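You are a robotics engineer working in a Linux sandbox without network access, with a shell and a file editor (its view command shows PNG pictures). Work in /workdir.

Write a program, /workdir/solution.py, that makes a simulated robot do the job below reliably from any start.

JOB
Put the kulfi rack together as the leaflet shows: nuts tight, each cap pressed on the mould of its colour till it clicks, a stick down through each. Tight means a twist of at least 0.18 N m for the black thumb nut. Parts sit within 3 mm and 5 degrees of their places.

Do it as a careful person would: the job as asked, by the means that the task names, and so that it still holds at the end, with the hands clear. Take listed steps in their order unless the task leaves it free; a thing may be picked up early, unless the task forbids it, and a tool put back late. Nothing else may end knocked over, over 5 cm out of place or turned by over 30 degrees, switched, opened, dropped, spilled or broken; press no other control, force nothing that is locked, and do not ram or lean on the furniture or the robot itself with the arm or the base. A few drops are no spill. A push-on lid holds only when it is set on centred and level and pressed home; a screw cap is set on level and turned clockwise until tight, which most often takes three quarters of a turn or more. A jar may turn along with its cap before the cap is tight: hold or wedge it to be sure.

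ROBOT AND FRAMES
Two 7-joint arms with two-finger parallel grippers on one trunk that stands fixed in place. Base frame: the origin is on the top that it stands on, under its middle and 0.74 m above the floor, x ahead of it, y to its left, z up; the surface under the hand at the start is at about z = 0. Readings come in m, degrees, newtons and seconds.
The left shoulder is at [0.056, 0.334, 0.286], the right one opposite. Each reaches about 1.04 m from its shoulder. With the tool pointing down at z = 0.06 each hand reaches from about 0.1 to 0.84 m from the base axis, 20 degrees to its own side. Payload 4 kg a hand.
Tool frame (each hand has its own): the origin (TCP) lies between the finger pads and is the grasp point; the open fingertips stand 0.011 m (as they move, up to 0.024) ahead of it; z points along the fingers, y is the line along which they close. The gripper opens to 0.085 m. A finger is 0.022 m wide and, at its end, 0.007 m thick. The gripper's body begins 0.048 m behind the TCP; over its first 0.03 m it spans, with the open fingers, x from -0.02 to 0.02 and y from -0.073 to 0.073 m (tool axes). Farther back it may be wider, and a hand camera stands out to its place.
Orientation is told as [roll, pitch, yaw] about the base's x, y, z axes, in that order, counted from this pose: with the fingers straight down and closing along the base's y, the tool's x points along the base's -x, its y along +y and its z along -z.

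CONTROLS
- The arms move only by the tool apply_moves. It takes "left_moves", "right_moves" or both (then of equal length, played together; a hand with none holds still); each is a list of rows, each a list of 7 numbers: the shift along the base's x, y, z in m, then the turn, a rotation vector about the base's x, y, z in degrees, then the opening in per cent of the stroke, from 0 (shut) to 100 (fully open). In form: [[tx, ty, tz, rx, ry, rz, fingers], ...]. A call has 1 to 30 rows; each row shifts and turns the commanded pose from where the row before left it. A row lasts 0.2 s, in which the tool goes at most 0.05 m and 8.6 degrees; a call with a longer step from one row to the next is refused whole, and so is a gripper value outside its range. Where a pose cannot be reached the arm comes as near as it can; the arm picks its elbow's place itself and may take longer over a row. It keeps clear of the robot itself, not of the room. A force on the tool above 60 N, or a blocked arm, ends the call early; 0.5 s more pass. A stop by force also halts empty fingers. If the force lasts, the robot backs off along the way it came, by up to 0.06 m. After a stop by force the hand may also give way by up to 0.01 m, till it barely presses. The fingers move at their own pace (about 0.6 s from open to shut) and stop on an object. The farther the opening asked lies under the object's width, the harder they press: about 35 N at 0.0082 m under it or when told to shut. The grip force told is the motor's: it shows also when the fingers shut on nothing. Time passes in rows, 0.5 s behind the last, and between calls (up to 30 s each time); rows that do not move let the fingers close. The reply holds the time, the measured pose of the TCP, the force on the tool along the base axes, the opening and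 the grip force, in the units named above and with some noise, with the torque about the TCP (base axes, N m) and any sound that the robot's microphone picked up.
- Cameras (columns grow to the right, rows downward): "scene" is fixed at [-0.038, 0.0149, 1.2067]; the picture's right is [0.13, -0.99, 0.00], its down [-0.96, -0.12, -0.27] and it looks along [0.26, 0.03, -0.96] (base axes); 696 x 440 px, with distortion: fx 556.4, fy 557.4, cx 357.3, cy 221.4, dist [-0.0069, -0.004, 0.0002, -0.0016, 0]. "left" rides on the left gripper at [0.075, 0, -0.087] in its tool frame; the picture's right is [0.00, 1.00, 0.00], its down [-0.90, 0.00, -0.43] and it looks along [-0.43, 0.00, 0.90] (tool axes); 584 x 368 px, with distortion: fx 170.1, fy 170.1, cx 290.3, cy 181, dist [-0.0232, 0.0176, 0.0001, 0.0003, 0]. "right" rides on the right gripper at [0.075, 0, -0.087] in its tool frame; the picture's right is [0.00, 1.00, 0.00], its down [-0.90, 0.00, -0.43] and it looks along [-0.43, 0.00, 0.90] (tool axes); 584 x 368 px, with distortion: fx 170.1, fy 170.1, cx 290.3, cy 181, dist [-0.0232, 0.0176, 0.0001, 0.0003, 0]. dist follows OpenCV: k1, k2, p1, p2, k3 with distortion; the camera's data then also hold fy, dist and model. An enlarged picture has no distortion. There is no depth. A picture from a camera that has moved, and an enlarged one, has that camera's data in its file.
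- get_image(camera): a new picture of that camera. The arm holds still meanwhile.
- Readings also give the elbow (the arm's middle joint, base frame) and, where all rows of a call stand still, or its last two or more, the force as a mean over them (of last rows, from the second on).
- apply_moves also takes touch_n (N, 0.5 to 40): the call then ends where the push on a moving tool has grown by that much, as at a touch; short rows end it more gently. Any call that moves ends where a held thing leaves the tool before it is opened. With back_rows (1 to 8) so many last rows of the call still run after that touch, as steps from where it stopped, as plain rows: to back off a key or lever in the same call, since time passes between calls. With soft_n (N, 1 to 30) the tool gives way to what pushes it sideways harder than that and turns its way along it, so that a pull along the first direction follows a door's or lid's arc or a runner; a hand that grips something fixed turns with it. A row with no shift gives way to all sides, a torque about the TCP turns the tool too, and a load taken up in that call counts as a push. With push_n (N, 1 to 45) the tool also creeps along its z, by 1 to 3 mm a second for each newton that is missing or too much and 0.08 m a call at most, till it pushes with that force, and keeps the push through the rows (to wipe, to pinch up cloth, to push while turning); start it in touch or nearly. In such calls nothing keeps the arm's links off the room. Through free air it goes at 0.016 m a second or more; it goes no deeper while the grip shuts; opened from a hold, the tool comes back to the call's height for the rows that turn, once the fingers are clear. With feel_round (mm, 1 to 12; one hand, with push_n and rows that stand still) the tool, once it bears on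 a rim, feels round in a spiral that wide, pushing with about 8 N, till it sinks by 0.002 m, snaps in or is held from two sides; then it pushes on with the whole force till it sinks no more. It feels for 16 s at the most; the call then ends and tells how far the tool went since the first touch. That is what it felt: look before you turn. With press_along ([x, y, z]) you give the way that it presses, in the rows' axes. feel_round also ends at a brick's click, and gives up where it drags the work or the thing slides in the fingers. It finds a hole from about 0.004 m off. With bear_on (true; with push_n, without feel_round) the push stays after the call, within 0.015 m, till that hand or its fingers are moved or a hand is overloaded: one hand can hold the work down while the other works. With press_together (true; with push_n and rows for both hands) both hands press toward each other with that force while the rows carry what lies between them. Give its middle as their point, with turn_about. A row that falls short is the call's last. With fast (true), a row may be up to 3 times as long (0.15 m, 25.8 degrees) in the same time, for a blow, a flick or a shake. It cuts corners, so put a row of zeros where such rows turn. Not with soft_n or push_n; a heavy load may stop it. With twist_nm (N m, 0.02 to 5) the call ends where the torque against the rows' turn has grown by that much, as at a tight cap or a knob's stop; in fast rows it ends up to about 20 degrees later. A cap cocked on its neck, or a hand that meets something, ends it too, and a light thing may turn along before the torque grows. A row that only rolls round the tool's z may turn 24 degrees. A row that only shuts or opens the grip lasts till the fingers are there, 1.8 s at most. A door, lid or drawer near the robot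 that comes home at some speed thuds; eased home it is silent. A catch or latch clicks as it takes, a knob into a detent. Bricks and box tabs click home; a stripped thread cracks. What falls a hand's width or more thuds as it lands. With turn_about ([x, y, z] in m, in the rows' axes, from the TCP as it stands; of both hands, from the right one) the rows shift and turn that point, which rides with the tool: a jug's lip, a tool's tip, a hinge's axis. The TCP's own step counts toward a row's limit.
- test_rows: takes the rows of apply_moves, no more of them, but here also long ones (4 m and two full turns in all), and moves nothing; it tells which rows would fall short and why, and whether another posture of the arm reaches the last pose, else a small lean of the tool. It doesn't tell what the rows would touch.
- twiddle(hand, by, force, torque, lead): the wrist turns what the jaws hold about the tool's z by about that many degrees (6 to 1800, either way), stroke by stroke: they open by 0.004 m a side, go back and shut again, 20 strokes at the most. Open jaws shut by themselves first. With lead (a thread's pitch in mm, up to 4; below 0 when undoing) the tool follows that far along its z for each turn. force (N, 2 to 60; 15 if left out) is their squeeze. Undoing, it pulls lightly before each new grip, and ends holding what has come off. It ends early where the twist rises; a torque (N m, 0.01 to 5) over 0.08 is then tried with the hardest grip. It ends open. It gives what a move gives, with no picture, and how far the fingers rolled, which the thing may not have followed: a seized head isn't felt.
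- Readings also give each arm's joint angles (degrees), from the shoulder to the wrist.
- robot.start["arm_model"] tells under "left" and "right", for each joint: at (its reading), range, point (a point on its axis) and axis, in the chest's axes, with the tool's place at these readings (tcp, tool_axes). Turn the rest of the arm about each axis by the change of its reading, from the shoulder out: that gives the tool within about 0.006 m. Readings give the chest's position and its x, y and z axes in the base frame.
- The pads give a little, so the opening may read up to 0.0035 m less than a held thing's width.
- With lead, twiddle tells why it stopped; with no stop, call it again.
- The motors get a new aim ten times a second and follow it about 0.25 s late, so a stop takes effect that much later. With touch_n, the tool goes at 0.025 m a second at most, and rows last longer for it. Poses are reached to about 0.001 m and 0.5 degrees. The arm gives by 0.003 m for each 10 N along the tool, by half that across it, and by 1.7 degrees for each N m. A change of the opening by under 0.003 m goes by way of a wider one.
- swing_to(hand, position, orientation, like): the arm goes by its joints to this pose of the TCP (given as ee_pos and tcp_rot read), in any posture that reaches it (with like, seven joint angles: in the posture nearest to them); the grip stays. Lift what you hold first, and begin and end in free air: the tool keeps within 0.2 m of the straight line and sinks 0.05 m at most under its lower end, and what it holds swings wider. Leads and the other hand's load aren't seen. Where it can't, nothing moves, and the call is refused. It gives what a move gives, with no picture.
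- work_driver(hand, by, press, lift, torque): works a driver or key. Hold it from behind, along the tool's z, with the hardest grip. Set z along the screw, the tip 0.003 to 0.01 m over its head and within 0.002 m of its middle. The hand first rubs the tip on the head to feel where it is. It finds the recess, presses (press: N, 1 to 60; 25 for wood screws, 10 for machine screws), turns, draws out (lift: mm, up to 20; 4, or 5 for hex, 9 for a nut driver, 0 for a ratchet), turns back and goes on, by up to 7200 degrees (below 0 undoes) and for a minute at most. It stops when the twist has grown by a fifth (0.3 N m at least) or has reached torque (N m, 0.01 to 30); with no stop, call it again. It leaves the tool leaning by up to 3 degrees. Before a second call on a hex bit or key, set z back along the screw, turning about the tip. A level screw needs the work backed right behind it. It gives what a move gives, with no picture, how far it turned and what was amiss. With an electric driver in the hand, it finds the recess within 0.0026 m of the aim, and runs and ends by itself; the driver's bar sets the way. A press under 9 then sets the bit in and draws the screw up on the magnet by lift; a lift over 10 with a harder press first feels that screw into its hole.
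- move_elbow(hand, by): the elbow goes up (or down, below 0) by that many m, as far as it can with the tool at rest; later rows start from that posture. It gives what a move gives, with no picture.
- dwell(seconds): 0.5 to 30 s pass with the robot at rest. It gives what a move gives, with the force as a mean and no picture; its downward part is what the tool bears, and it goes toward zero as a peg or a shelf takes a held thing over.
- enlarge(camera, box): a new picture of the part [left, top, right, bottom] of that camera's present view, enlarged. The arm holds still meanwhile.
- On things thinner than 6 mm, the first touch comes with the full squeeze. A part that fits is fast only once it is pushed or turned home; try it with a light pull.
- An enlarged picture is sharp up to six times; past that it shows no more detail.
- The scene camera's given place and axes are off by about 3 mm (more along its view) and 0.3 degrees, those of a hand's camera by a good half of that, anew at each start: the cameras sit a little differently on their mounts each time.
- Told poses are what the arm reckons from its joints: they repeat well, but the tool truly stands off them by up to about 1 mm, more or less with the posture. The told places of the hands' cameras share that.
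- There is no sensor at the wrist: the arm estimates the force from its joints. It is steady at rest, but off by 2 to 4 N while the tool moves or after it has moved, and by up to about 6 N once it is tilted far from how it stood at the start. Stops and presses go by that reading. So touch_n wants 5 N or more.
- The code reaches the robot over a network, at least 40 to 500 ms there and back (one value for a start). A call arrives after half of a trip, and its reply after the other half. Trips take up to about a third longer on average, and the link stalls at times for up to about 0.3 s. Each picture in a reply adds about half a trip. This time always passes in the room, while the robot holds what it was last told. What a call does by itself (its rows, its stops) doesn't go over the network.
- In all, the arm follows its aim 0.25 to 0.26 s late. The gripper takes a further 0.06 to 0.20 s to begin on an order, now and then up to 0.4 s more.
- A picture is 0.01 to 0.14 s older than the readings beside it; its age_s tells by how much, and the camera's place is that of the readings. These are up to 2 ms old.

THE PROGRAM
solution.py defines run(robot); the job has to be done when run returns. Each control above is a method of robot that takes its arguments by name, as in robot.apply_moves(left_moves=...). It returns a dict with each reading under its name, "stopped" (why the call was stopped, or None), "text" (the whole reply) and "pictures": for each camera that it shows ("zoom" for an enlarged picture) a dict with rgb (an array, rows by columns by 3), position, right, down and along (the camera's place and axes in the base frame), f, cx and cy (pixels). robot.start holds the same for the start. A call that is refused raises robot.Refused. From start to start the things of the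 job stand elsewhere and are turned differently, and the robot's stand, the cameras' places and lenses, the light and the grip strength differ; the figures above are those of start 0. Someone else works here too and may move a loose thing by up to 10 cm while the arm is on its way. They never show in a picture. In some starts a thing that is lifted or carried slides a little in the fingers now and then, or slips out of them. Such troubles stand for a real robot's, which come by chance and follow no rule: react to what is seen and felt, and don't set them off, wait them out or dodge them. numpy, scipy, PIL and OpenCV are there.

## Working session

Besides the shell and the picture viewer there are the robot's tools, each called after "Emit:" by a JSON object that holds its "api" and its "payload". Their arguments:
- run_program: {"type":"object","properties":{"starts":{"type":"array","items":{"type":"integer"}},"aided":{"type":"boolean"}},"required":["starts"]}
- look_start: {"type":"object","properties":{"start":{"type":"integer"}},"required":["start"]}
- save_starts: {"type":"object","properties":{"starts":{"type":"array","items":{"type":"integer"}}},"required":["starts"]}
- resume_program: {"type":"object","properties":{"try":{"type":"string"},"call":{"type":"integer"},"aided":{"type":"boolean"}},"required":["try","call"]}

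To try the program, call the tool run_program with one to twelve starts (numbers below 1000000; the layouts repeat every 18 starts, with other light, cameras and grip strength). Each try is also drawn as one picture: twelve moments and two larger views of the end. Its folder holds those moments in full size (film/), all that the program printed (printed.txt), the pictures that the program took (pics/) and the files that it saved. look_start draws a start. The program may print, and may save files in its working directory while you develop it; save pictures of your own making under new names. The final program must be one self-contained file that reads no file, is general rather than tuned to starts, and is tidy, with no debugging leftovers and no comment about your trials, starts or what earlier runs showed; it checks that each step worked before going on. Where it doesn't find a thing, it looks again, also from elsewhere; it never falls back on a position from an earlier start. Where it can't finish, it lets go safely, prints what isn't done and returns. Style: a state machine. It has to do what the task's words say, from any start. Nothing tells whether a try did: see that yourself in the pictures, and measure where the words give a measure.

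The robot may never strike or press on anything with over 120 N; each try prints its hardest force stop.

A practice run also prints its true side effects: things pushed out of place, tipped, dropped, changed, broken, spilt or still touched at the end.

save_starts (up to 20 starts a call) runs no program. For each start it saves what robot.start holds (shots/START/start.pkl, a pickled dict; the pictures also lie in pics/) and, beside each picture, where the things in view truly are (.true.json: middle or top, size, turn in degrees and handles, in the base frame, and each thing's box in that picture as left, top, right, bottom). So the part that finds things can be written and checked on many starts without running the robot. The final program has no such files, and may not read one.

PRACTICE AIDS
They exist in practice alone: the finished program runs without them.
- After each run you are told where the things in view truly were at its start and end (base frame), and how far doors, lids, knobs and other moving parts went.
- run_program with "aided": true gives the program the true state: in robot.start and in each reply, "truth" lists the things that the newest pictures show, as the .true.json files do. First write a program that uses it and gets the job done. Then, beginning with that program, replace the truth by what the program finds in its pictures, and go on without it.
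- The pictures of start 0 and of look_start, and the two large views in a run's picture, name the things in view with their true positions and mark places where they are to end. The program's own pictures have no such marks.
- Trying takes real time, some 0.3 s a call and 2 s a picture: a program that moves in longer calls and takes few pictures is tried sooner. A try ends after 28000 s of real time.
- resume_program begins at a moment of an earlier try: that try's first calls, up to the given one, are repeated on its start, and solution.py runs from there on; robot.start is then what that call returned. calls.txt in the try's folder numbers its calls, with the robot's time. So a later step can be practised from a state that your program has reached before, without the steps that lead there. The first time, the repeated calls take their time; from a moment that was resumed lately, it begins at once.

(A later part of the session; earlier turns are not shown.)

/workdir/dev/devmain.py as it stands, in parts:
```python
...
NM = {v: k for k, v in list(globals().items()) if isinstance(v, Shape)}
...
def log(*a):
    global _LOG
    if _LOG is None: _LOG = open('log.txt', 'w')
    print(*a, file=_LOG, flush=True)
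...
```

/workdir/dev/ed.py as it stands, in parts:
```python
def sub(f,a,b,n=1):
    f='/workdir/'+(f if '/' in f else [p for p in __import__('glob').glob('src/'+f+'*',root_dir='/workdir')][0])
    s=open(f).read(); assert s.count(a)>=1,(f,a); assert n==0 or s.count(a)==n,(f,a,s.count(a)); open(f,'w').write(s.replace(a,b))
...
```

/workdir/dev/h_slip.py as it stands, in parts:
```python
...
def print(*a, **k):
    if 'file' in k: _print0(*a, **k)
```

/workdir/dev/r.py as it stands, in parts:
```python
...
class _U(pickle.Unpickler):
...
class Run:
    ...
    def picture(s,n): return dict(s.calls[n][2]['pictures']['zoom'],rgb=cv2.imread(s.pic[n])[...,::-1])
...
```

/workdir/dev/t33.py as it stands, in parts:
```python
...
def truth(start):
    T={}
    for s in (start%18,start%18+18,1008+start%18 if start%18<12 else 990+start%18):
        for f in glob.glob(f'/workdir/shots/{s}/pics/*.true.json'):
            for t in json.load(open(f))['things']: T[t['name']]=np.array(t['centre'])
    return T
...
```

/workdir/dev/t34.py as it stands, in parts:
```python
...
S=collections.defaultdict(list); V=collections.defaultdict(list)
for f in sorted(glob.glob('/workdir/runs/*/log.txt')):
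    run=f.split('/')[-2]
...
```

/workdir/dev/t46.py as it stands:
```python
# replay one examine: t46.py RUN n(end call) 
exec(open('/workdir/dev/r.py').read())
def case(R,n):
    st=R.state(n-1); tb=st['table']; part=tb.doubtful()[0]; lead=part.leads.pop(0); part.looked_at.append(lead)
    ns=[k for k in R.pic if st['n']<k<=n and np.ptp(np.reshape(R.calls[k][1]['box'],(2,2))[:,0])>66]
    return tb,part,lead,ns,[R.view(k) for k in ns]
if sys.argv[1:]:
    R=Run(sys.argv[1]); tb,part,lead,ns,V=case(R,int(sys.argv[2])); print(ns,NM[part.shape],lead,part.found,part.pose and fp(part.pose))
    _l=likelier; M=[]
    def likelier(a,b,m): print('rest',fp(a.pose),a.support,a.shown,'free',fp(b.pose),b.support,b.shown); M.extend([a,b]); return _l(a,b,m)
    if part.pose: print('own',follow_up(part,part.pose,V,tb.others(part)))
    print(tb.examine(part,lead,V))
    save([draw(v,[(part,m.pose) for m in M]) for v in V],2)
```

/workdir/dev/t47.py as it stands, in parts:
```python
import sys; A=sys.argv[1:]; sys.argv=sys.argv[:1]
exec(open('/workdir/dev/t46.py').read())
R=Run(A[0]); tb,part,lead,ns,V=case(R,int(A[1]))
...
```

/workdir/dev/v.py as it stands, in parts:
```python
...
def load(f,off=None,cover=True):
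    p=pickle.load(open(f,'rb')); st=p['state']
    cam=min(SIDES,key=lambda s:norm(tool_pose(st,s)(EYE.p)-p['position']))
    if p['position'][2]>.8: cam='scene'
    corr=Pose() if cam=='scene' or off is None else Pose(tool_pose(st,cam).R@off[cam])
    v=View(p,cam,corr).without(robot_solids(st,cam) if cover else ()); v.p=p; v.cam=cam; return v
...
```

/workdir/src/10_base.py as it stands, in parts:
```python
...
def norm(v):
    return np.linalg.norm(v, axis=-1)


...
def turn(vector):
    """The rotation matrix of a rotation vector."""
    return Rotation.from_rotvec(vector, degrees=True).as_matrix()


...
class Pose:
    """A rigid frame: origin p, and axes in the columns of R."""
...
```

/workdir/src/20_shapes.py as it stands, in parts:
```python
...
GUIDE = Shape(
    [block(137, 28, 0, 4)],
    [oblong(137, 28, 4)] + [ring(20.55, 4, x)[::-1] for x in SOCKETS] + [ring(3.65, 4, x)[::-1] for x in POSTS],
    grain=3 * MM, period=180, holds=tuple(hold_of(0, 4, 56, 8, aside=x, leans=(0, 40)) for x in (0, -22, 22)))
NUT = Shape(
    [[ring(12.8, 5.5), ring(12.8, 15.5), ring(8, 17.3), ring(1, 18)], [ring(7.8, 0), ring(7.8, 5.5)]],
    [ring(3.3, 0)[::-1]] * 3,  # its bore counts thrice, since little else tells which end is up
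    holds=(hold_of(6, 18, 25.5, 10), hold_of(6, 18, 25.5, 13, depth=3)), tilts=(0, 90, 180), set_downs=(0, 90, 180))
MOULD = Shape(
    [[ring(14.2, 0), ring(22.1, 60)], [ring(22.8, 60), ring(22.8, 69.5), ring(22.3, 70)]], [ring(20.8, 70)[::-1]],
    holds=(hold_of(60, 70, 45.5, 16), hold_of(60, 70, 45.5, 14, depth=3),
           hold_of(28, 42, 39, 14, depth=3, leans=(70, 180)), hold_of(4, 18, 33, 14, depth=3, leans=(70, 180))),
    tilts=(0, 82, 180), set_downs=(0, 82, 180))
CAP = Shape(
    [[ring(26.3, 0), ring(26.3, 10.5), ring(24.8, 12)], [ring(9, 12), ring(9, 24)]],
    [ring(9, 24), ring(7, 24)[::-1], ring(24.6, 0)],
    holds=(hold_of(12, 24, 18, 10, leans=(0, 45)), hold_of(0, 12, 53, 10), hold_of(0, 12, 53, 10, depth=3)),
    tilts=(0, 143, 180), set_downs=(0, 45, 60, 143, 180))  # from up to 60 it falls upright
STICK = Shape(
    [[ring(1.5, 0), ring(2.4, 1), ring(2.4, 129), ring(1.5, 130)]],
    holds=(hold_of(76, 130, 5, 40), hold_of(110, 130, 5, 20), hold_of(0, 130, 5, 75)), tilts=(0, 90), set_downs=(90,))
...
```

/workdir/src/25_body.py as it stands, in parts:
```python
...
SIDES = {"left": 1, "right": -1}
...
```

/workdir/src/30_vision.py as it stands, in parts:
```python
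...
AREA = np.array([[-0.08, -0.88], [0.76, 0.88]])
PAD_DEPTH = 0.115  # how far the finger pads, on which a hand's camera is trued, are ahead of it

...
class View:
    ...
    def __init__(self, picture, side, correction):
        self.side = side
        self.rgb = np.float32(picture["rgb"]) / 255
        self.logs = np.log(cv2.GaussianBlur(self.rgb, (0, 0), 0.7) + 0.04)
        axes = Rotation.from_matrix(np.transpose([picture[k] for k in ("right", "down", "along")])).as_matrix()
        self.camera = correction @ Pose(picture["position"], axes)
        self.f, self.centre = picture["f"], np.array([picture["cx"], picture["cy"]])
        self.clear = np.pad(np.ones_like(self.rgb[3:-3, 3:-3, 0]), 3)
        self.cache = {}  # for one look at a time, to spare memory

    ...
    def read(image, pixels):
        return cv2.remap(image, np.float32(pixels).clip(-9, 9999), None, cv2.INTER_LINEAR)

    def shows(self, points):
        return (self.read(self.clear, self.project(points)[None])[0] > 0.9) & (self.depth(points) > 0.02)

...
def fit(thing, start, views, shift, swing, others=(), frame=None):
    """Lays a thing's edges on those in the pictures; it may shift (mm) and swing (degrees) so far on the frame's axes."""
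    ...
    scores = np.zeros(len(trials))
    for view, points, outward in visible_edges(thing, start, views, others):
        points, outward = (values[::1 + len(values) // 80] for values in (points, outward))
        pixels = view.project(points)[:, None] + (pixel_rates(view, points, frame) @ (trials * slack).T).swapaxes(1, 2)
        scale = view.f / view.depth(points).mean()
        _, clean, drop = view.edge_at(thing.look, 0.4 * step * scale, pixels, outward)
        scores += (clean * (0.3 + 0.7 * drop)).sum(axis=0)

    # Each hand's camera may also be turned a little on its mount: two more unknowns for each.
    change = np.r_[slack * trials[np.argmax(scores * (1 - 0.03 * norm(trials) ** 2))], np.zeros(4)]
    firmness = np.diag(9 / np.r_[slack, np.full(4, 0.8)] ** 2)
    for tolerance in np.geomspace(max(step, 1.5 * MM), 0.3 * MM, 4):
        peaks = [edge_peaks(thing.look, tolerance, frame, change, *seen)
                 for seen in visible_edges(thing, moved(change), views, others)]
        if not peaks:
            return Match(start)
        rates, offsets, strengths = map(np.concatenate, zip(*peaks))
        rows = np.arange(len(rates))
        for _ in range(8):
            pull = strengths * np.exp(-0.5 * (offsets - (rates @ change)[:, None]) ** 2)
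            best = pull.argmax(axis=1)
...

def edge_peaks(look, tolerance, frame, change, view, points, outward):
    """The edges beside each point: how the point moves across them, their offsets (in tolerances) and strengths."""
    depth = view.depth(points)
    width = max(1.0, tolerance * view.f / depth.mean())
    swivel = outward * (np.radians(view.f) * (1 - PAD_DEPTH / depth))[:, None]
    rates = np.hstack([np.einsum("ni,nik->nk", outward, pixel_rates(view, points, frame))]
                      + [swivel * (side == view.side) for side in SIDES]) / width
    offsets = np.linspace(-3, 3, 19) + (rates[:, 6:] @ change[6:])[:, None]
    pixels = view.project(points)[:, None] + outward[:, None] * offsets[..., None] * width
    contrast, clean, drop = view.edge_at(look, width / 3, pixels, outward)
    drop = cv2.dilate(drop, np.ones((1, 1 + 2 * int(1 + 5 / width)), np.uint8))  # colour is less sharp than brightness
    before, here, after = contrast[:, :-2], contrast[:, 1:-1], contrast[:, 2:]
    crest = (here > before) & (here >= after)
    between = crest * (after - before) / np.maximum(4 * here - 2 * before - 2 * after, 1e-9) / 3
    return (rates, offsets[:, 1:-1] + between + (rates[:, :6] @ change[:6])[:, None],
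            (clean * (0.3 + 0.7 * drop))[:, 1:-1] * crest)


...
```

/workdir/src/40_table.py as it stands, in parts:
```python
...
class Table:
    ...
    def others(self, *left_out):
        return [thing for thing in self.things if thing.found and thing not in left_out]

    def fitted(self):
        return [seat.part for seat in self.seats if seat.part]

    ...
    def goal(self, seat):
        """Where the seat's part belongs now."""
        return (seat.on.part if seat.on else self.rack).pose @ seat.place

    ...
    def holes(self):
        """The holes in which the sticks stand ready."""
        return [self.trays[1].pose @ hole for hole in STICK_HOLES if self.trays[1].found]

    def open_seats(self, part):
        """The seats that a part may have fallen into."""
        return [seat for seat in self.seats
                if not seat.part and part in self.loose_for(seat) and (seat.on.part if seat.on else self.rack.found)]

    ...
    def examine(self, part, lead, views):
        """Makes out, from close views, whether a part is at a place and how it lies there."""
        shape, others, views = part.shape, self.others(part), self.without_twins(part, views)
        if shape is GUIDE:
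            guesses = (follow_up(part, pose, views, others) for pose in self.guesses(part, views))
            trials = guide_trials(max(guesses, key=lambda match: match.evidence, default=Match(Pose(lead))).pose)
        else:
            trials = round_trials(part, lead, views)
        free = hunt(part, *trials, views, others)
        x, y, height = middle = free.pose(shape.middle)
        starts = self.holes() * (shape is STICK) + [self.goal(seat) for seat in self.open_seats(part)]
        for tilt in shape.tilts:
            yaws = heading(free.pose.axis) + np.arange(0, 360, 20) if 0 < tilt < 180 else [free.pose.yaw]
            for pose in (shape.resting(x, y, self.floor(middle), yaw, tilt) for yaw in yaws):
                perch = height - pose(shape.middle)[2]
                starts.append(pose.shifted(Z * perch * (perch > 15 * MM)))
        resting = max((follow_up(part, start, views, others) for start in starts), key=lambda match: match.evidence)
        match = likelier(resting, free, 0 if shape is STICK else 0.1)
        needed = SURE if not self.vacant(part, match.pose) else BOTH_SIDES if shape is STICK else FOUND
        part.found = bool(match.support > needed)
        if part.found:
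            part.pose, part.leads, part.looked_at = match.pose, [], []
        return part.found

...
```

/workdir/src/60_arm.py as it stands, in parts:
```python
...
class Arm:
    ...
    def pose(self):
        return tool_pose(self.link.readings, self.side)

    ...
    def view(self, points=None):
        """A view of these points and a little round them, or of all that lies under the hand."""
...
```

```bash
cd /workdir && python - <<'E'
exec(open('dev/ed.py').read())
sub('30',"""        self.side = side
        self.rgb =""","""        # By how much the camera may be turned from its told axes: on its mount, and by the arm's posture at this place.
        self.errors = {side: MOUNT_ERROR, tuple(np.round(picture["position"], 2)): POSTURE_ERROR}
        self.rgb =""")
sub('30',"""PAD_DEPTH = 0.115""","""MOUNT_ERROR, POSTURE_ERROR = 0.65, 0.45
PAD_DEPTH = 0.115""")
sub('30',"""    # Each hand's camera may also be turned a little on its mount: two more unknowns for each.
    change = np.r_[slack * trials[np.argmax(scores * (1 - 0.03 * norm(trials) ** 2))], np.zeros(4)]
    firmness = np.diag(9 / np.r_[slack, np.full(4, 0.8)] ** 2)
""","""    # Each of the cameras' errors adds two more unknowns.
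    errors = {source: size for view in views for source, size in view.errors.items()}
    change = np.r_[slack * trials[np.argmax(scores * (1 - 0.03 * norm(trials) ** 2))], np.zeros(2 * len(errors))]
    firmness = np.diag(9 / np.r_[slack, np.repeat(list(errors.values()), 2)] ** 2)
""")
sub('30',"edge_peaks(thing.look, tolerance, frame, change, *seen)","edge_peaks(thing.look, tolerance, frame, errors, change, *seen)")
sub('30',"def edge_peaks(look, tolerance, frame, change, view","def edge_peaks(look, tolerance, frame, errors, change, view")
sub('30',"[swivel * (side == view.side) for side in SIDES]","[swivel * (source in view.errors) for source in errors]")
sub('40',"""        starts = self.holes() * (shape is STICK) + [self.goal(seat) for seat in self.open_seats(part)]
""","""        starts = self.holes() * (shape is STICK) + [self.goal(seat) for seat in self.open_seats(part)]
        if part.pose:
            starts.append(part.pose)
""")
E
grep -n "\.side" src/30_vision.py src/40_table.py
cat > dev/t48.py <<'E'
# examine regression on aided practice runs: t48.py half tag MOUNT POSTURE
import sys; A=sys.argv[1:]; sys.argv=sys.argv[:1]
exec(open('/workdir/dev/t46.py').read()); import re
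cv2.setNumThreads(1); MOUNT_ERROR,POSTURE_ERROR=map(float,A[2:4])
_l=likelier; M=[]
def likelier(a,b,m=.1): M[:]=[a,b]; return _l(a,b,m)
def kind(n): return GUIDE if 'guide' in n else NUT if 'nut' in n else STICK if 'stick' in n else CAP if 'cap' in n else MOULD if 'mould' in n else None
out=[]; k=0
for d in sorted(glob.glob('/workdir/runs/033*')+glob.glob('/workdir/runs/041*')):
    b=os.path.basename(d); done=[]
    try: R=Run(b)
    except Exception: continue
    for line in open(d+'/log.txt'):
        m=re.match(r'\s+#(\d+) examine (\d)v',line)
        if not m or m[2]=='0': continue
        n=int(m[1])
        try: tb,part,lead,ns,V=case(R,n)
        except Exception as e: print('skip',b,n,repr(e)[:60]); continue
        if not V or any(norm(lead-l)<.01 and s is part.shape for l,s in done): continue
        done.append((lead,part.shape)); k+=1
        if k%2!=int(A[0]): continue
        T=[t for j in ns for t in R.truth(j) if kind(t['name']) is part.shape and (part.shape not in (CAP,MOULD) or part.look in t['name']) and all(norm(o.middle-t['centre'])>.012 for o in tb.others(part) if o.shape is part.shape)]
        t=min(T,key=lambda t:norm((lead-t['centre'])[:2]),default=None)
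        r=tb.examine(part,lead,V)
        out.append(dict(run=b,n=n,shape=NM[part.shape],lead=lead,true=t and (np.array(t['centre']),t.get('tilt')),found=r and (part.middle,part.pose.tilt),M=[(m.pose(part.shape.middle),m.pose.tilt,m.support) for m in M]))
        pickle.dump(out,open(f'/tmp/ex_{A[1]}_{A[0]}.pkl','wb'))
E
cat > dev/t49.py <<'E'
import pickle,sys,numpy as np
D=[{(c['run'],c['n']):c for h in (0,1) for c in pickle.load(open(f'/tmp/ex_{t}_{h}.pkl','rb'))} for t in sys.argv[1:]]
def verdict(c):
    near=c['true'] and np.linalg.norm((c['true'][0]-c['lead'])[:2])<.07
    if not c['found']: return 'MISS' if near else 'none'
    if not c['true']: return 'FALSE'
    e=np.linalg.norm(c['found'][0]-c['true'][0])*1e3; dt=abs(c['found'][1]-(c['true'][1] or 0))
    if c['shape']=='STICK': dt=min(dt,abs(180-c['found'][1]-(c['true'][1] or 0)))
    return 'ok' if e<6 and dt<15 else f'OFF{e:.0f}/{dt:.0f}'
from collections import Counter
for k in sorted(D[0]):
    if all(k in d for d in D):
        vs=[verdict(d[k]) for d in D]
        if any(v not in('ok','none') for v in vs): print(*k,D[0][k]['shape'],D[0][k]['true'] and (np.round(D[0][k]['true'][0]*1e3).tolist(),D[0][k]['true'][1]),*[f"| {v} "+' '.join(f't{m[1]:.0f}:{m[2]:.2f}' for m in d[k]['M']) for v,d in zip(vs,D)])
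for d in D:
    print(Counter(verdict(c)[:3] for c in d.values()))
    for s in ('NUT','CAP','MOULD','STICK','GUIDE'):
        print(' ',s,'ok',sorted(round(100*c['M'][0][2]) for c in d.values() if c['shape']==s and verdict(c)=='ok')[:9],'none',sorted((round(100*c['M'][0][2]),round(100*c['M'][1][2])) for c in d.values() if c['shape']==s and verdict(c)=='none')[-5:],'err',np.round(np.mean([np.abs(c['found'][0]-c['true'][0])*1e3 for c in d.values() if c['shape']==s and verdict(c)=='ok'],0),1))
E
(for v in "a .8 .001" "b .65 .45"; do OMP_NUM_THREADS=1 python dev/t48.py 0 $v & OMP_NUM_THREADS=1 python dev/t48.py 1 $v; wait; done) > /tmp/t48.txt 2>&1 &
sleep 240; cat /tmp/t48.txt | head; python dev/t49.py a
```

```text
Counter({'ok': 26, 'non': 9})
  NUT ok [] none [] err nan
  CAP ok [34, 54, 61, 65, 68, 70, 73] none [] err [1.1 0.9 0.4]
  MOULD ok [33, 62, 66, 72] none [(21, 29)] err [1.3 0.5 0.3]
  STICK ok [24, 47, 61, 64, 67, 70, 71, 73, 75] none [(26, 30), (36, 40), (38, 38), (41, 41), (41, 43)] err [1.1 1.1 0.7]
  GUIDE ok [40, 44] none [] err [2.2 1.4 0.6]
numpy/_core/fromnumeric.py:3860: RuntimeWarning: Mean of empty slice.
  return _methods._mean(a, axis=axis, dtype=dtype,
numpy/_core/_methods.py:144: RuntimeWarning: invalid value encountered in scalar divide
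  ret = ret.dtype.type(ret / rcount)
```

```bash
cd /workdir && grep -h COLLECT runs/041*/log.txt | grep bamboo | cut -c1-420 | head -5; cat runs/035_start57/printed.txt | tail -3; ls runs/035_start57; cat dev/p1.py | head -30; cat /tmp/t48.txt
```

```text
  ** COLLECT [] {'name': 'bamboo stick', 'centre': [0.361, 0.031, 0.043], 'size': [0.005, 0.005, 0.13], 'yaw': -73.0, 'tilt': 50, 'foot_top_z': [-0.001, 0.087]}
  ** COLLECT [] {'name': 'bamboo stick', 'centre': [0.219, 0.197, 0.002], 'size': [0.005, 0.005, 0.13], 'yaw': 15.0, 'tilt': 90, 'foot_top_z': [-0.001, 0.006]}
  ** COLLECT [] {'name': 'bamboo stick', 'centre': [0.23, 0.287, 0.002], 'size': [0.005, 0.005, 0.13], 'yaw': -3.0, 'tilt': 90, 'foot_top_z': [0.0, 0.005]}
  ** COLLECT [] {'name': 'bamboo stick', 'centre': [0.367, -0.331, 0.012], 'size': [0.005, 0.005, 0.13], 'yaw': 179.0, 'tilt': 95, 'foot_top_z': [0.003, 0.021]}
  ** COLLECT [] {'name': 'bamboo stick', 'centre': [0.375, 0.19, 0.006], 'size': [0.005, 0.005, 0.13], 'yaw': 153.0, 'tilt': 90, 'foot_top_z': [0.003, 0.01]}
[3294s #1172] grasp: the right arm was stopped: stopped in row 3 (right hand): the held thing left the tool; the commanded pose is now the measured one
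Not done: first nut, second nut, pink mould, green mould, orange mould, blue mould, pink cap, green cap, orange cap, blue cap, stick for the pink cap, stick for the green cap, stick for the orange cap, stick for the blue cap
t 3319.3 calls 1181 cpu 797
calls.txt
film
film.png
log.txt
pics
printed.txt
rec.pkl
solution.py
# offline planning on true layouts
exec(open('/workdir/dev/v.py').read())
import json
NM={v:k for k,v in globals().items() if isinstance(v,Shape)}
def truth(k):
    T={}
    for kk in (k,k+18):
      for f in glob.glob(f'/workdir/shots/{kk}/pics/*.true.json'):
        j=json.load(open(f)); j=j['things'] if isinstance(j,dict) else j
        for t in j:
            if kk==k or not any(t['name']==n and norm(np.subtract(c,t['centre']))<(.035 if 'stick' in n else .1 if 'nut' in n else 9) for n,c in T): T[t['name'],tuple(t['centre'])]=t
    return list(T.values())
def table_of(k):
    tb=Table()
    for nm,look,p,R in pickle.load(open('/workdir/dev/tables.pkl','rb'))[k]:
        th=[x for x in tb.things if NM[x.shape]==nm and x.look==look and not x.found][0]; th.pose=Pose(p,R); th.found=True
    for s,h in zip(tb.groups[-2],tb.holes()): tb.note(s,h)
    for t in truth(k):
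        if 'nut' in t['name'] and all(norm(n.pose.p[:2]-t['centre'][:2])>.05 for n in tb.groups[-1] if n.found):
            for n in tb.groups[-1]:
                if not n.found: tb.note(n,flat(*t['centre'][:2],t['foot_top_z'][0]))
    return tb
if __name__=='__main__':
  for k in map(int,sys.argv[1:]):
    tb=table_of(k); out=[]; t0=time.time()
    for seat in tb.seats:
        goal=tb.goal(seat)
        parts=sorted([p for p in tb.loose_for(seat) if p.found],key=lambda p:norm(p.pose.p-goal.p))
        if not parts: out.append('?'); continue
        part=parts[0]; s=NM[seat.shape][0]+':'
```

```bash
cd /workdir && cat > dev/t50.py <<'E'
# collects all recorded stick drops (table state + true pose) into dev/sticks.pkl, and plots them
exec(open('/workdir/dev/r.py').read()); import re,ast
def kind(n): return GUIDE if 'guide' in n else NUT if 'nut' in n else STICK if 'stick' in n else CAP if 'cap' in n else MOULD if 'mould' in n else None
out=[]
for d in sorted(glob.glob('/workdir/runs/03[123]*')+glob.glob('/workdir/runs/04[1-9]*')):
    b=os.path.basename(d)
    if not os.path.exists(d+'/log.txt'): continue
    L=[l for l in open(d+'/log.txt') if '** COLLECT' in l]
    if not L: continue
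    R=Run(b); S=[x for x in R.states if x[1]=='collect']
    for l,(n,_,blob) in zip(L,S):
        if 'bamboo' not in l: continue
        t=ast.literal_eval(l[l.index('{'):]); st,_=_U(io.BytesIO(zlib.decompress(blob))).load(); tb=st['table']; part=st['move'].part
        things=[(NM[x.shape],x.look,x.pose.p,x.pose.R,x in tb.fitted()) for x in tb.things if x.pose and x is not part and (x.found or not x.shape.holds)]
        # the heading, from the pictures
        c=np.array(t['centre']); ns=[k for k in R.pic if n-9<k<n+12]; V=[R.view(k) for k in ns]
        V=[v for v in V if v.shows(c[None])[0]][:4]
        def at(h): Rm=turn(Z*h)@turn(Y*t['tilt']); return Pose(c-Rm@STICK.middle,Rm)
        ms=[(fit(part,at(h),V,(2,2,2),(1,1,1)).support if V else 0,h) for h in t['yaw']+np.array([0,90,180,270])]
        if max(ms)[0]<.4 and V and t['tilt']>10: ms+=[(fit(part,at(h),V[:2],(1,1,1),(0,0,4)).support,h) for h in range(0,360 if abs(t['tilt']-90)>3 else 180,6)]
        s,h=max(ms); p=at(h)
        print(len(out),b,n,t['centre'],t['tilt'],t['yaw'],h,round(s,2),flush=True); out.append((b,n,things,p.p,p.R,s))
pickle.dump(out,open('/workdir/dev/sticks.pkl','wb'))
E
OMP_NUM_THREADS=1 python dev/t50.py | tail -80
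```

```text
0 031_start18 774 [0.235, -0.048, 0.01] 90 19.0 289.0 0.28
1 031_start18 885 [0.235, -0.048, 0.01] 90 19.0 289.0 0.26
2 031_start20 631 [0.299, -0.297, 0.069] 2 -102.0 -102.0 0.5
3 031_start25 647 [0.291, -0.192, 0.002] 90 20.0 290.0 0.71
4 031_start25 719 [0.348, -0.379, 0.069] 3 -89.0 181.0 0.39
5 031_start26 879 [0.303, -0.27, 0.01] 96 -136.0 120 0.72
6 031_start28 646 [0.397, -0.153, 0.145] 14 -73.0 192 0.11
7 031_start31 733 [0.349, -0.338, 0.069] 2 -88.0 182.0 0.48
8 031_start31 792 [0.278, -0.203, 0.007] 86 -59.0 48 0.68
9 031_start32 707 [0.324, -0.123, 0.002] 90 169.0 259.0 0.63
10 031_start32 764 [0.381, -0.329, 0.033] 65 -53.0 84 0.74
11 032_start24 998 [0.252, -0.282, 0.069] 4 -89.0 1.0 0.37
12 032_start29 886 [0.255, -0.344, 0.069] 2 -87.0 183.0 0.37
13 032_start33 741 [0.425, -0.09, 0.002] 90 -30.0 60.0 0.57
14 032_start33 830 [0.36, -0.216, 0.016] 92 -164.0 114 0.61
15 032_start33 941 [0.27, -0.26, 0.014] 83 4.0 94.0 0.75
16 033_start21 439 [0.301, 0.1, 0.013] 92 5.0 90 0.66
17 033_start21 556 [0.259, 0.217, 0.002] 90 9.0 279.0 0.76
18 033_start21 624 [0.259, 0.217, 0.002] 90 9.0 99.0 0.78
19 033_start22 592 [0.231, -0.044, 0.002] 90 157.0 247.0 0.61
20 033_start23 528 [0.373, 0.038, 0.046] 47 -109.0 90 0.67
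21 033_start23 619 [0.374, -0.003, 0.002] 90 -86.0 184.0 0.66
22 033_start23 679 [0.284, 0.078, 0.077] 7 15.0 105.0 0.12
23 033_start23 1028 [0.185, 0.277, 0.002] 90 23.0 113.0 0.78
24 033_start30 490 [0.42, -0.185, 0.002] 90 -91.0 -1.0 0.67
25 033_start34 478 [0.344, -0.151, 0.008] 85 -15.0 84 0.66
26 033_start34 731 [0.209, -0.096, 0.002] 90 140.0 230.0 0.62
27 033_start35 561 [0.183, -0.194, 0.007] 86 -28.0 242.0 0.41
28 033_start35 653 [0.301, -0.47, 0.069] 3 -95.0 -5.0 0.45
29 033_start35 708 [0.17, -0.253, 0.002] 90 119.0 209.0 0.79
30 033_start35 832 [0.305, -0.261, 0.144] 11 -17.0 253.0 0.43
31 041_start59 479 [0.361, 0.031, 0.043] 50 -73.0 78 0.69
32 041_start59 568 [0.219, 0.197, 0.002] 90 15.0 105.0 0.73
33 041_start59 682 [0.23, 0.287, 0.002] 90 -3.0 267.0 0.68
34 041_start62 618 [0.367, -0.331, 0.012] 95 179.0 288 0.75
35 041_start62 738 [0.375, 0.19, 0.006] 90 153.0 243.0 0.85
36 041_start63 656 [0.32, -0.186, 0.002] 90 -97.0 173.0 0.37
37 041_start66 526 [0.452, -0.068, 0.002] 90 -33.0 57.0 0.58
38 041_start66 617 [0.359, -0.319, 0.069] 0 -74.0 -74.0 0.55
39 041_start66 673 [0.281, -0.012, 0.002] 90 25.0 295.0 0.71
40 041_start66 762 [0.401, 0.087, 0.009] 84 11.0 96 0.71
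41 041_start69 656 [0.234, -0.03, 0.002] 90 -98.0 -8.0 0.79
42 041_start69 740 [0.313, -0.413, 0.069] 4 -74.0 16.0 0.31
43 041_start70 752 [0.327, -0.146, 0.047] 46 -115.0 114 0.6
44 041_start70 871 [0.225, -0.219, 0.055] 90 -128.0 -38.0 0.59
```

```bash
cd /workdir; pgrep -af t48 ; ls /tmp/ex_*.pkl; wc -l src/*.py; cat dev/t49.py
```

```text
/tmp/ex_a_0.pkl
/tmp/ex_a_1.pkl
  102 src/10_base.py
  187 src/20_shapes.py
  111 src/25_body.py
  323 src/30_vision.py
  247 src/40_table.py
  155 src/50_space.py
  167 src/55_plan.py
  175 src/60_arm.py
  494 src/70_job.py
 1961 total
import pickle,sys,numpy as np
D=[{(c['run'],c['n']):c for h in (0,1) for c in pickle.load(open(f'/tmp/ex_{t}_{h}.pkl','rb'))} for t in sys.argv[1:]]
def verdict(c):
    near=c['true'] and np.linalg.norm((c['true'][0]-c['lead'])[:2])<.07
    if not c['found']: return 'MISS' if near else 'none'
    if not c['true']: return 'FALSE'
    e=np.linalg.norm(c['found'][0]-c['true'][0])*1e3; dt=abs(c['found'][1]-(c['true'][1] or 0))
    if c['shape']=='STICK': dt=min(dt,abs(180-c['found'][1]-(c['true'][1] or 0)))
    return 'ok' if e<6 and dt<15 else f'OFF{e:.0f}/{dt:.0f}'
from collections import Counter
for k in sorted(D[0]):
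    if all(k in d for d in D):
        vs=[verdict(d[k]) for d in D]
        if any(v not in('ok','none') for v in vs): print(*k,D[0][k]['shape'],D[0][k]['true'] and (np.round(D[0][k]['true'][0]*1e3).tolist(),D[0][k]['true'][1]),*[f"| {v} "+' '.join(f't{m[1]:.0f}:{m[2]:.2f}' for m in d[k]['M']) for v,d in zip(vs,D)])
for d in D:
    print(Counter(verdict(c)[:3] for c in d.values()))
    for s in ('NUT','CAP','MOULD','STICK','GUIDE'):
        print(' ',s,'ok',sorted(round(100*c['M'][0][2]) for c in d.values() if c['shape']==s and verdict(c)=='ok')[:9],'none',sorted((round(100*c['M'][0][2]),round(100*c['M'][1][2])) for c in d.values() if c['shape']==s and verdict(c)=='none')[-5:],'err',np.round(np.mean([np.abs(c['found'][0]-c['true'][0])*1e3 for c in d.values() if c['shape']==s and verdict(c)=='ok'],0),1))
```

```bash
cd /workdir; cat src/10_base.py src/20_shapes.py src/25_body.py
```

```text
"""Puts the kulfi rack together: guide, thumb nuts, moulds, caps and sticks, in the leaflet's order.

Lengths are in metres and angles in degrees. Every part's frame has its origin in the middle of its
foot and z along its axis; the rack's x runs along its row of moulds.
"""
from contextlib import suppress
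from copy import copy
from dataclasses import dataclass, field, replace
from enum import Enum, auto
from functools import cache, cached_property
from itertools import islice, product

import cv2
import numpy as np
from scipy.spatial import ConvexHull, KDTree
from scipy.spatial.transform import Rotation

# ---------------------------------------------------------------------------------------------- frames

X, Y, Z = np.eye(3)


def norm(v):
    return np.linalg.norm(v, axis=-1)


def unit(v):
    return v / np.maximum(norm(v), 1e-12)[..., None]


def turn(vector):
    """The rotation matrix of a rotation vector."""
    return Rotation.from_rotvec(vector, degrees=True).as_matrix()


def turn_vector(matrix):
    return Rotation.from_matrix(matrix).as_rotvec(degrees=True)


def angle_between(a, b):
    return np.degrees(np.arctan2(norm(np.cross(a, b)), np.dot(a, b)))


def turn_onto(a, b):
    """The least rotation that takes direction a to direction b."""
    axis = np.cross(a, b)
    return turn((unit(axis) if norm(axis) > 1e-9 else X) * angle_between(a, b))


def heading(v):
    return np.degrees(np.arctan2(v[1], v[0]))


def wrap(angle, period=360):
    return (angle + period / 2) % period - period / 2


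class Pose:
    """A rigid frame: origin p, and axes in the columns of R."""

    def __init__(self, p=(0, 0, 0), R=np.eye(3)):
        self.p, self.R = np.array(p, float), np.array(R, float)

    def __matmul__(self, other):
        return Pose(self.p + self.R @ other.p, self.R @ other.R)

    def __call__(self, points):
        return np.asarray(points) @ self.R.T + self.p

    def local(self, points):
        return (np.asarray(points) - self.p) @ self.R

    def shifted(self, by):
        return Pose(self.p + by, self.R)

    def at_height(self, z):
        return Pose([self.p[0], self.p[1], z], self.R)

    @property
    def inverse(self):
        return Pose(-self.p @ self.R, self.R.T)

    @property
    def axis(self):
        return self.R[:, 2]

    @property
    def tilt(self):
        return angle_between(self.axis, Z)

    @property
    def yaw(self):
        return np.degrees(np.arctan2(-self.R[0, 1], self.R[1, 1]))


def flat(x, y, z=0.0, yaw=0.0):
    return Pose([x, y, z], turn(Z * yaw))


def hand_axes(yaw, lean=0.0):
    """Tool axes for fingers pointing down, leaning about their closing line; above 0 the camera is on top."""
    return turn(Z * yaw) @ turn(Y * (180 + lean))


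# ---------------------------------------------------------------------------------------------- shapes

MM = 0.001
COLOURS = ("pink", "green", "orange", "blue")


def ring(radius, z, x=0.0):
    """A level circle, anticlockwise from above; like all outlines it is given in millimetres."""
    a = np.linspace(0, 2 * np.pi, 48, endpoint=False)
    return np.c_[x + radius * np.cos(a), radius * np.sin(a), np.full(len(a), z)] * MM


def oblong(half_x, half_y, z, x=0.0, y=0.0, corner=0.0):
    arcs = ring(corner, z)[::4 if corner else 12]
    signs = np.repeat([(1, 1, 0), (-1, 1, 0), (-1, -1, 0), (1, -1, 0)], len(arcs) // 4, axis=0)
    return arcs + (signs * (half_x, half_y, 0) + (x, y, 0)) * MM


def block(half_x, half_y, bottom, top, **place):
    return [oblong(half_x, half_y, z, **place) for z in (bottom, top)]


def dashes(loop, spacing):
    """Evenly spread short pieces of a closed line, each as its two ends."""
    closed = np.vstack([loop, loop[:1]])
    run = np.r_[0, np.cumsum(norm(np.diff(closed, axis=0)))]
    count = max(8, int(run[-1] / spacing))
    at = (np.arange(count)[:, None] + (0.3, 0.7)) * run[-1] / count
    return np.stack([np.interp(at, run, closed[:, k]) for k in range(3)], axis=-1)


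@dataclass(frozen=True)
class Hold:
    """A stretch of a part's axis that the fingers may close on."""
    low: float
    high: float
    width: float
    bite: float   # how far below its top the fingertips go
    depth: float  # how far past the axis they go when they come from the side
    aside: float  # how far from the axis they close, along the part's x
    leans: tuple  # the least and the most that the hand may lean from the axis


def hold_of(low, high, width, bite, depth=9, aside=0, leans=(0, 180)):
    return Hold(*(length * MM for length in (low, high, width, bite, depth, aside)), leans)


@dataclass(eq=False)
class Shape:
    """Convex solids, each a stack of level outlines, and the edges that a camera can find on them."""
    solids: list
    lines: list = field(default_factory=list)  # edges on its upper and lower faces
    grain: float = 2 * MM                      # the size of the details that a search goes by
    period: int = 0                            # the turn about z after which it looks the same; 0 if round
    holds: tuple = ()
    tilts: tuple = (0,)                        # the tilts at which it can rest
    set_downs: tuple = (0,)                    # those at which it may be let go of on the table

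    @cached_property
    def corners(self):
        return np.vstack([np.vstack(solid) for solid in self.solids])

    @cached_property
    def middle(self):
        return Z * self.corners[:, 2].max() / 2

    @cached_property
    def radius(self):
        return norm(self.corners - self.middle).max()

    @cached_property
    def faces(self):
        hulls = [ConvexHull(np.vstack([loop[::max(1, len(loop) // 16)] for loop in solid])) for solid in self.solids]
        return [np.unique(hull.equations.round(6), axis=0) for hull in hulls]

    @cached_property
    def marks(self):
        return np.vstack([np.zeros((0, 2, 3))] + [dashes(line, self.grain) for line in self.lines])

    @cached_property
    def skin(self):
        """Points all over its sides, for keeping clear of it."""
        loops = list(self.lines)
        for solid in self.solids:
            for lower, upper in zip(solid, solid[1:]):
                loops += list(np.linspace(lower, upper, 2 + int(norm(upper - lower).max() / (4 * self.grain))))
        return np.vstack([dashes(loop, 2 * self.grain).mean(axis=1) for loop in loops])

    def resting(self, x, y, floor, yaw=0.0, tilt=0.0):
        """Its pose with its middle over x, y and its lowest point on the floor."""
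        R = turn(Z * yaw) @ turn(Y * tilt)
        return Pose([x, y, 0] - R @ self.middle, R).at_height(floor - (self.corners @ R[2]).min())


POSTS = (-125, 125)
SOCKETS = (-87, -29, 29, 87)
TRAY_FLOOR = 4 * MM
STICK_HOLES = [Pose([x * MM, 12 * MM, TRAY_FLOOR]) for x in (-110, -70, -30, 10)]  # in the brown tray's block

BASE = Shape(
    [block(140, 42, 0, 8)]
    + [[ring(r, low, x), ring(r, high, x)] for x in POSTS for r, low, high in ((6, 8, 49), (3, 49, 62.5))],
    [oblong(138.6, 40.5, 8)] + [line for x in SOCKETS for line in (ring(15.1, 8, x), ring(17.4, 12, x)[::-1])]
    + [ring(r, z, x) for x in POSTS for r, z in ((6, 49), (2, 62.5))],
    grain=3 * MM, period=180)
GUIDE = Shape(
    [block(137, 28, 0, 4)],
    [oblong(137, 28, 4)] + [ring(20.55, 4, x)[::-1] for x in SOCKETS] + [ring(3.65, 4, x)[::-1] for x in POSTS],
    grain=3 * MM, period=180, holds=tuple(hold_of(0, 4, 56, 8, aside=x, leans=(0, 40)) for x in (0, -22, 22)))
NUT = Shape(
    [[ring(12.8, 5.5), ring(12.8, 15.5), ring(8, 17.3), ring(1, 18)], [ring(7.8, 0), ring(7.8, 5.5)]],
    [ring(3.3, 0)[::-1]] * 3,  # its bore counts thrice, since little else tells which end is up
    holds=(hold_of(6, 18, 25.5, 10), hold_of(6, 18, 25.5, 13, depth=3)), tilts=(0, 90, 180), set_downs=(0, 90, 180))
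MOULD = Shape(
    [[ring(14.2, 0), ring(22.1, 60)], [ring(22.8, 60), ring(22.8, 69.5), ring(22.3, 70)]], [ring(20.8, 70)[::-1]],
    holds=(hold_of(60, 70, 45.5, 16), hold_of(60, 70, 45.5, 14, depth=3),
           hold_of(28, 42, 39, 14, depth=3, leans=(70, 180)), hold_of(4, 18, 33, 14, depth=3, leans=(70, 180))),
    tilts=(0, 82, 180), set_downs=(0, 82, 180))
CAP = Shape(
    [[ring(26.3, 0), ring(26.3, 10.5), ring(24.8, 12)], [ring(9, 12), ring(9, 24)]],
    [ring(9, 24), ring(7, 24)[::-1], ring(24.6, 0)],
    holds=(hold_of(12, 24, 18, 10, leans=(0, 45)), hold_of(0, 12, 53, 10), hold_of(0, 12, 53, 10, depth=3)),
    tilts=(0, 143, 180), set_downs=(0, 45, 60, 143, 180))  # from up to 60 it falls upright
STICK = Shape(
    [[ring(1.5, 0), ring(2.4, 1), ring(2.4, 129), ring(1.5, 130)]],
    holds=(hold_of(76, 130, 5, 40), hold_of(110, 130, 5, 20), hold_of(0, 130, 5, 75)), tilts=(0, 90), set_downs=(90,))
RACK = Shape(
    BASE.solids + [block(137, 28, 49, 53)], BASE.lines + [line + Z * 49 * MM for line in GUIDE.lines],
    grain=3 * MM, period=180)
BLACK_TRAY = Shape(
    [block(140, 95, 0, 3)], [oblong(125, 79, 12, corner=20)], grain=3 * MM, period=180)
BROWN_TRAY = Shape(
    [block(145, 95, 0, 3), block(78, 14, 4, 34, x=-50, y=13)] + [block(4, 26, 4, 19, x=x, y=-64) for x in (-58, 58)],
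    [oblong(130, 79, 12, corner=20), oblong(78, 14, 34, x=-50, y=13)[::-1]], grain=3 * MM, period=360)
LEAFLET = Shape(
    [[oblong(210, 96, 0), oblong(210, 1, 265, y=90)]],
    [np.vstack([oblong(210, 1, 265, y=90)[[3, 2]], oblong(210, 96, 0)[[2, 3]]])], grain=6 * MM, period=360)
MOUNTS = Shape(  # the camera's mast with its foot, and the arms' columns with their shoulders
    [[ring(48, 0), ring(48, 70)], block(86, 30, 70, 105, x=-14), [ring(22, 105, 10), ring(60, 700, -40)]]
    + [[ring(r, z, 60) + Y * y for z in heights]
       for y in (-0.332, 0.332) for r, heights in ((50, (0, 700)), (62, (210, 350)))], grain=4 * MM)


@dataclass(eq=False)
class Thing:
    shape: Shape
    look: str
    pose: Pose = None                              # where it was last seen
    found: bool = False                            # whether it is believed to be there still
    leads: list = field(default_factory=list)      # places that want a close look, since it may have fallen there
    looked_at: list = field(default_factory=list)  # places that have had one in vain

    @property
    def middle(self):
        return self.pose(self.shape.middle)

    def spans(self, point):
        """Whether a point lies over it or under it."""
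        return bool(self.pose and np.all(np.abs(self.pose.local(point)[:2]) < self.shape.corners.max(axis=0)[:2]))


@dataclass(eq=False)
class Seat:
    """A part's place in the rack."""
    name: str
    shape: Shape
    look: str
    place: Pose
    entry: float        # how far above its place the hand has the part when it can first touch the rack
    on: "Seat" = None   # the seat from whose part the place is measured, if not from the rack
    part: Thing = None  # the part that has been found to sit here


def leaflet_seats():
    """The seats in the order of the leaflet's steps."""
    def at(x, z):
        return Pose([x * MM, 0, z * MM])

    guide = Seat("guide", GUIDE, "bright", at(0, 49), 14 * MM)
    nuts = [Seat(f"{end} nut", NUT, "black", at(x, 53), 10 * MM) for end, x in zip(("first", "second"), POSTS)]
    row = list(zip(COLOURS, SOCKETS))
    moulds = [Seat(f"{colour} mould", MOULD, colour, at(x, 8), 45 * MM) for colour, x in row]
    caps = [Seat(f"{colour} cap", CAP, colour, at(x, 70), 8 * MM) for colour, x in row]
    sticks = [Seat(f"stick for the {cap.name}", STICK, "bamboo", at(0, -58), 105 * MM, cap) for cap in caps]
    return [guide] + nuts + moulds + caps + sticks


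# ------------------------------------------------------------------------------------- the robot's body

SIDES = {"left": 1, "right": -1}
STROKE = 0.085
UPPER_ARM, FOREARM, HAND_LENGTH = 0.4208, 0.3143, 0.3095
EYE = Pose([0.075, 0, -0.087], turn(Y * -25.4) @ turn(Z * 90))


def shoulder(side):
    return np.array([0.06, 0.332 * SIDES[side], 0.286])


def arm_links(side, tool):
    """Shoulder, elbow and wrist for a tool pose, with the elbow as high as it goes."""
    span = tool(-Z * HAND_LENGTH) - shoulder(side)
    along = (UPPER_ARM ** 2 - FOREARM ** 2 + span @ span) / (2 * norm(span))
    rise = unit(Z * (span @ span) - span * span[2]) * np.sqrt(max(0, UPPER_ARM ** 2 - along ** 2))
    return shoulder(side) + np.array([0 * span, unit(span) * along + rise, span])


def joint_angles(side, tool):
    upper_arm, forearm = np.diff(arm_links(side, tool), axis=0)
    bearing = heading(upper_arm + forearm)
    plane = turn(Z * bearing)
    first, second = (heading([link[2], link @ plane[:, 0]]) for link in (upper_arm, forearm))
    hand = (plane @ turn(Y * second)).T @ tool.R
    swivel, roll = heading(hand[:, 2]), -heading(hand[2])
    sign = SIDES[side]
    return np.array([-sign * bearing, first, 0, second - first, sign * swivel, angle_between(hand[2], Z), sign * roll])


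WRIST_X, WRIST_Y, HEIGHT, ROLL = range(4)


def stance_of(side, tool):
    """A tool pose as the arm takes it: the wrist's x and y, the tool's height, and its roll and tilt on the arm."""
    wrist = tool(-Z * HAND_LENGTH)
    R = turn(-Z * heading(wrist - shoulder(side))) @ tool.R
    tilt = turn_onto(-Z, R[:, 2])
    return np.r_[wrist[:2], tool.p[2], Pose(R=tilt.T @ R).yaw % 360, turn_vector(tilt)]


def pose_of(side, stance):
    R = turn(Z * heading(stance[:3] - shoulder(side))) @ turn(stance[4:]) @ hand_axes(stance[ROLL])
    return Pose(stance[:3] + R[:, 2] * HAND_LENGTH, R).at_height(stance[HEIGHT])


def rest_pose(side):
    return pose_of(side, np.array([0.22, 0.68 * SIDES[side], 0.23, 180, 0, 0, 0]))


def tucked_pose(side, tool):
    """The upright pose near the shoulder to which the hand can draw back from a pose."""
    stance, sign = stance_of(side, tool), SIDES[side]
    bearing = sign * max(-50, sign * heading(stance[:3] - shoulder(side)))
    x, y, _ = shoulder(side) + turn(Z * bearing) @ X * 0.28
    return pose_of(side, np.array([x, y, 0.215, stance[ROLL], 0, 0, 0]))


def fingertip(width):
    """How far the fingertips stand ahead of the TCP at an opening."""
    link = 0.05715
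    return np.sqrt(link ** 2 - (width / 2 - 0.0055) ** 2) - 0.0326


def hand_boxes(width):
    """The hand as boxes in the tool frame: their lower and upper corners, and a padding round each."""
    gap, tip = width / 2 / MM, fingertip(width) / MM
    finger = [((-8, gap, tip - 38), (8, gap + 7.5, tip)),
              ((-11, gap, tip - 38), (11, gap + 7.5, tip - 3)),
              ((-11, gap, tip - 45), (11, gap + 15, tip - 15)),
              ((-20, gap, tip - 60), (20, gap + 32, tip - 36)),
              ((-20, min(gap, 25), -85), (20, max(68.5, gap + 31), tip - 55))]
    other_finger = [((x0, -y1, z0), (x1, -y0, z1)) for (x0, y0, z0), (x1, y1, z1) in finger]
    palm = ((-20, -40, -78), (20, 40, -42))
    fittings = [((-55, -20, -116), (104, 20, -74)), ((0, -45, -155), (85, 45, -132))]
    wrist = ((0, 0, -310), (0, 0, -115))
    boxes = np.array(finger + other_finger + [palm] + fittings + [wrist]) * MM
    return boxes[:, 0], boxes[:, 1], np.r_[np.zeros(len(boxes) - 1), 45 * MM]


@cache
def pads(width):
    """The finger pads as a shape in the tool frame."""
    gap, tip = width / 2 / MM, fingertip(width) / MM
    profile = [(11, 14)] + [(6 + 5 * np.cos(a), 5 - 5 * np.sin(a)) for a in np.linspace(0, np.pi / 2, 7)]
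    return Shape([[oblong(half, 3.27, tip - back, y=side * (gap + 3.27)) for half, back in profile] for side in (-1, 1)],
                 grain=MM)


def tool_pose(readings, side):
    R = Rotation.from_euler("xyz", readings[side + "_tcp_rot"], degrees=True).as_matrix()
    return Pose(readings[side + "_ee_pos"], R @ hand_axes(0))


def robot_solids(readings, camera):
    """Clouds of points whose hulls cover what the robot hides from one of its cameras."""
    ball = unit(np.array([step for step in product((-1, 0, 1), repeat=3) if any(step)], float)) * 0.052
    yield from map(np.vstack, MOUNTS.solids[:2])
    for side in SIDES:
        tool = tool_pose(readings, side)
        joints = [shoulder(side) * (1, 1, 0.15), shoulder(side), readings[side + "_elbow"], tool(-Z * HAND_LENGTH)]
        if side != camera:
            joints.append(tool(-Z * 0.115))
        for start, end in zip(joints, joints[1:]):
            yield (np.linspace(start, end, 12)[:, None] + ball).reshape(-1, 3)
        for low, high, _ in zip(*hand_boxes(readings[side + "_width"])):
            if side != camera or low[2] > EYE.p[2]:
                yield tool(list(product(*zip(low - MM, high + MM))))
```

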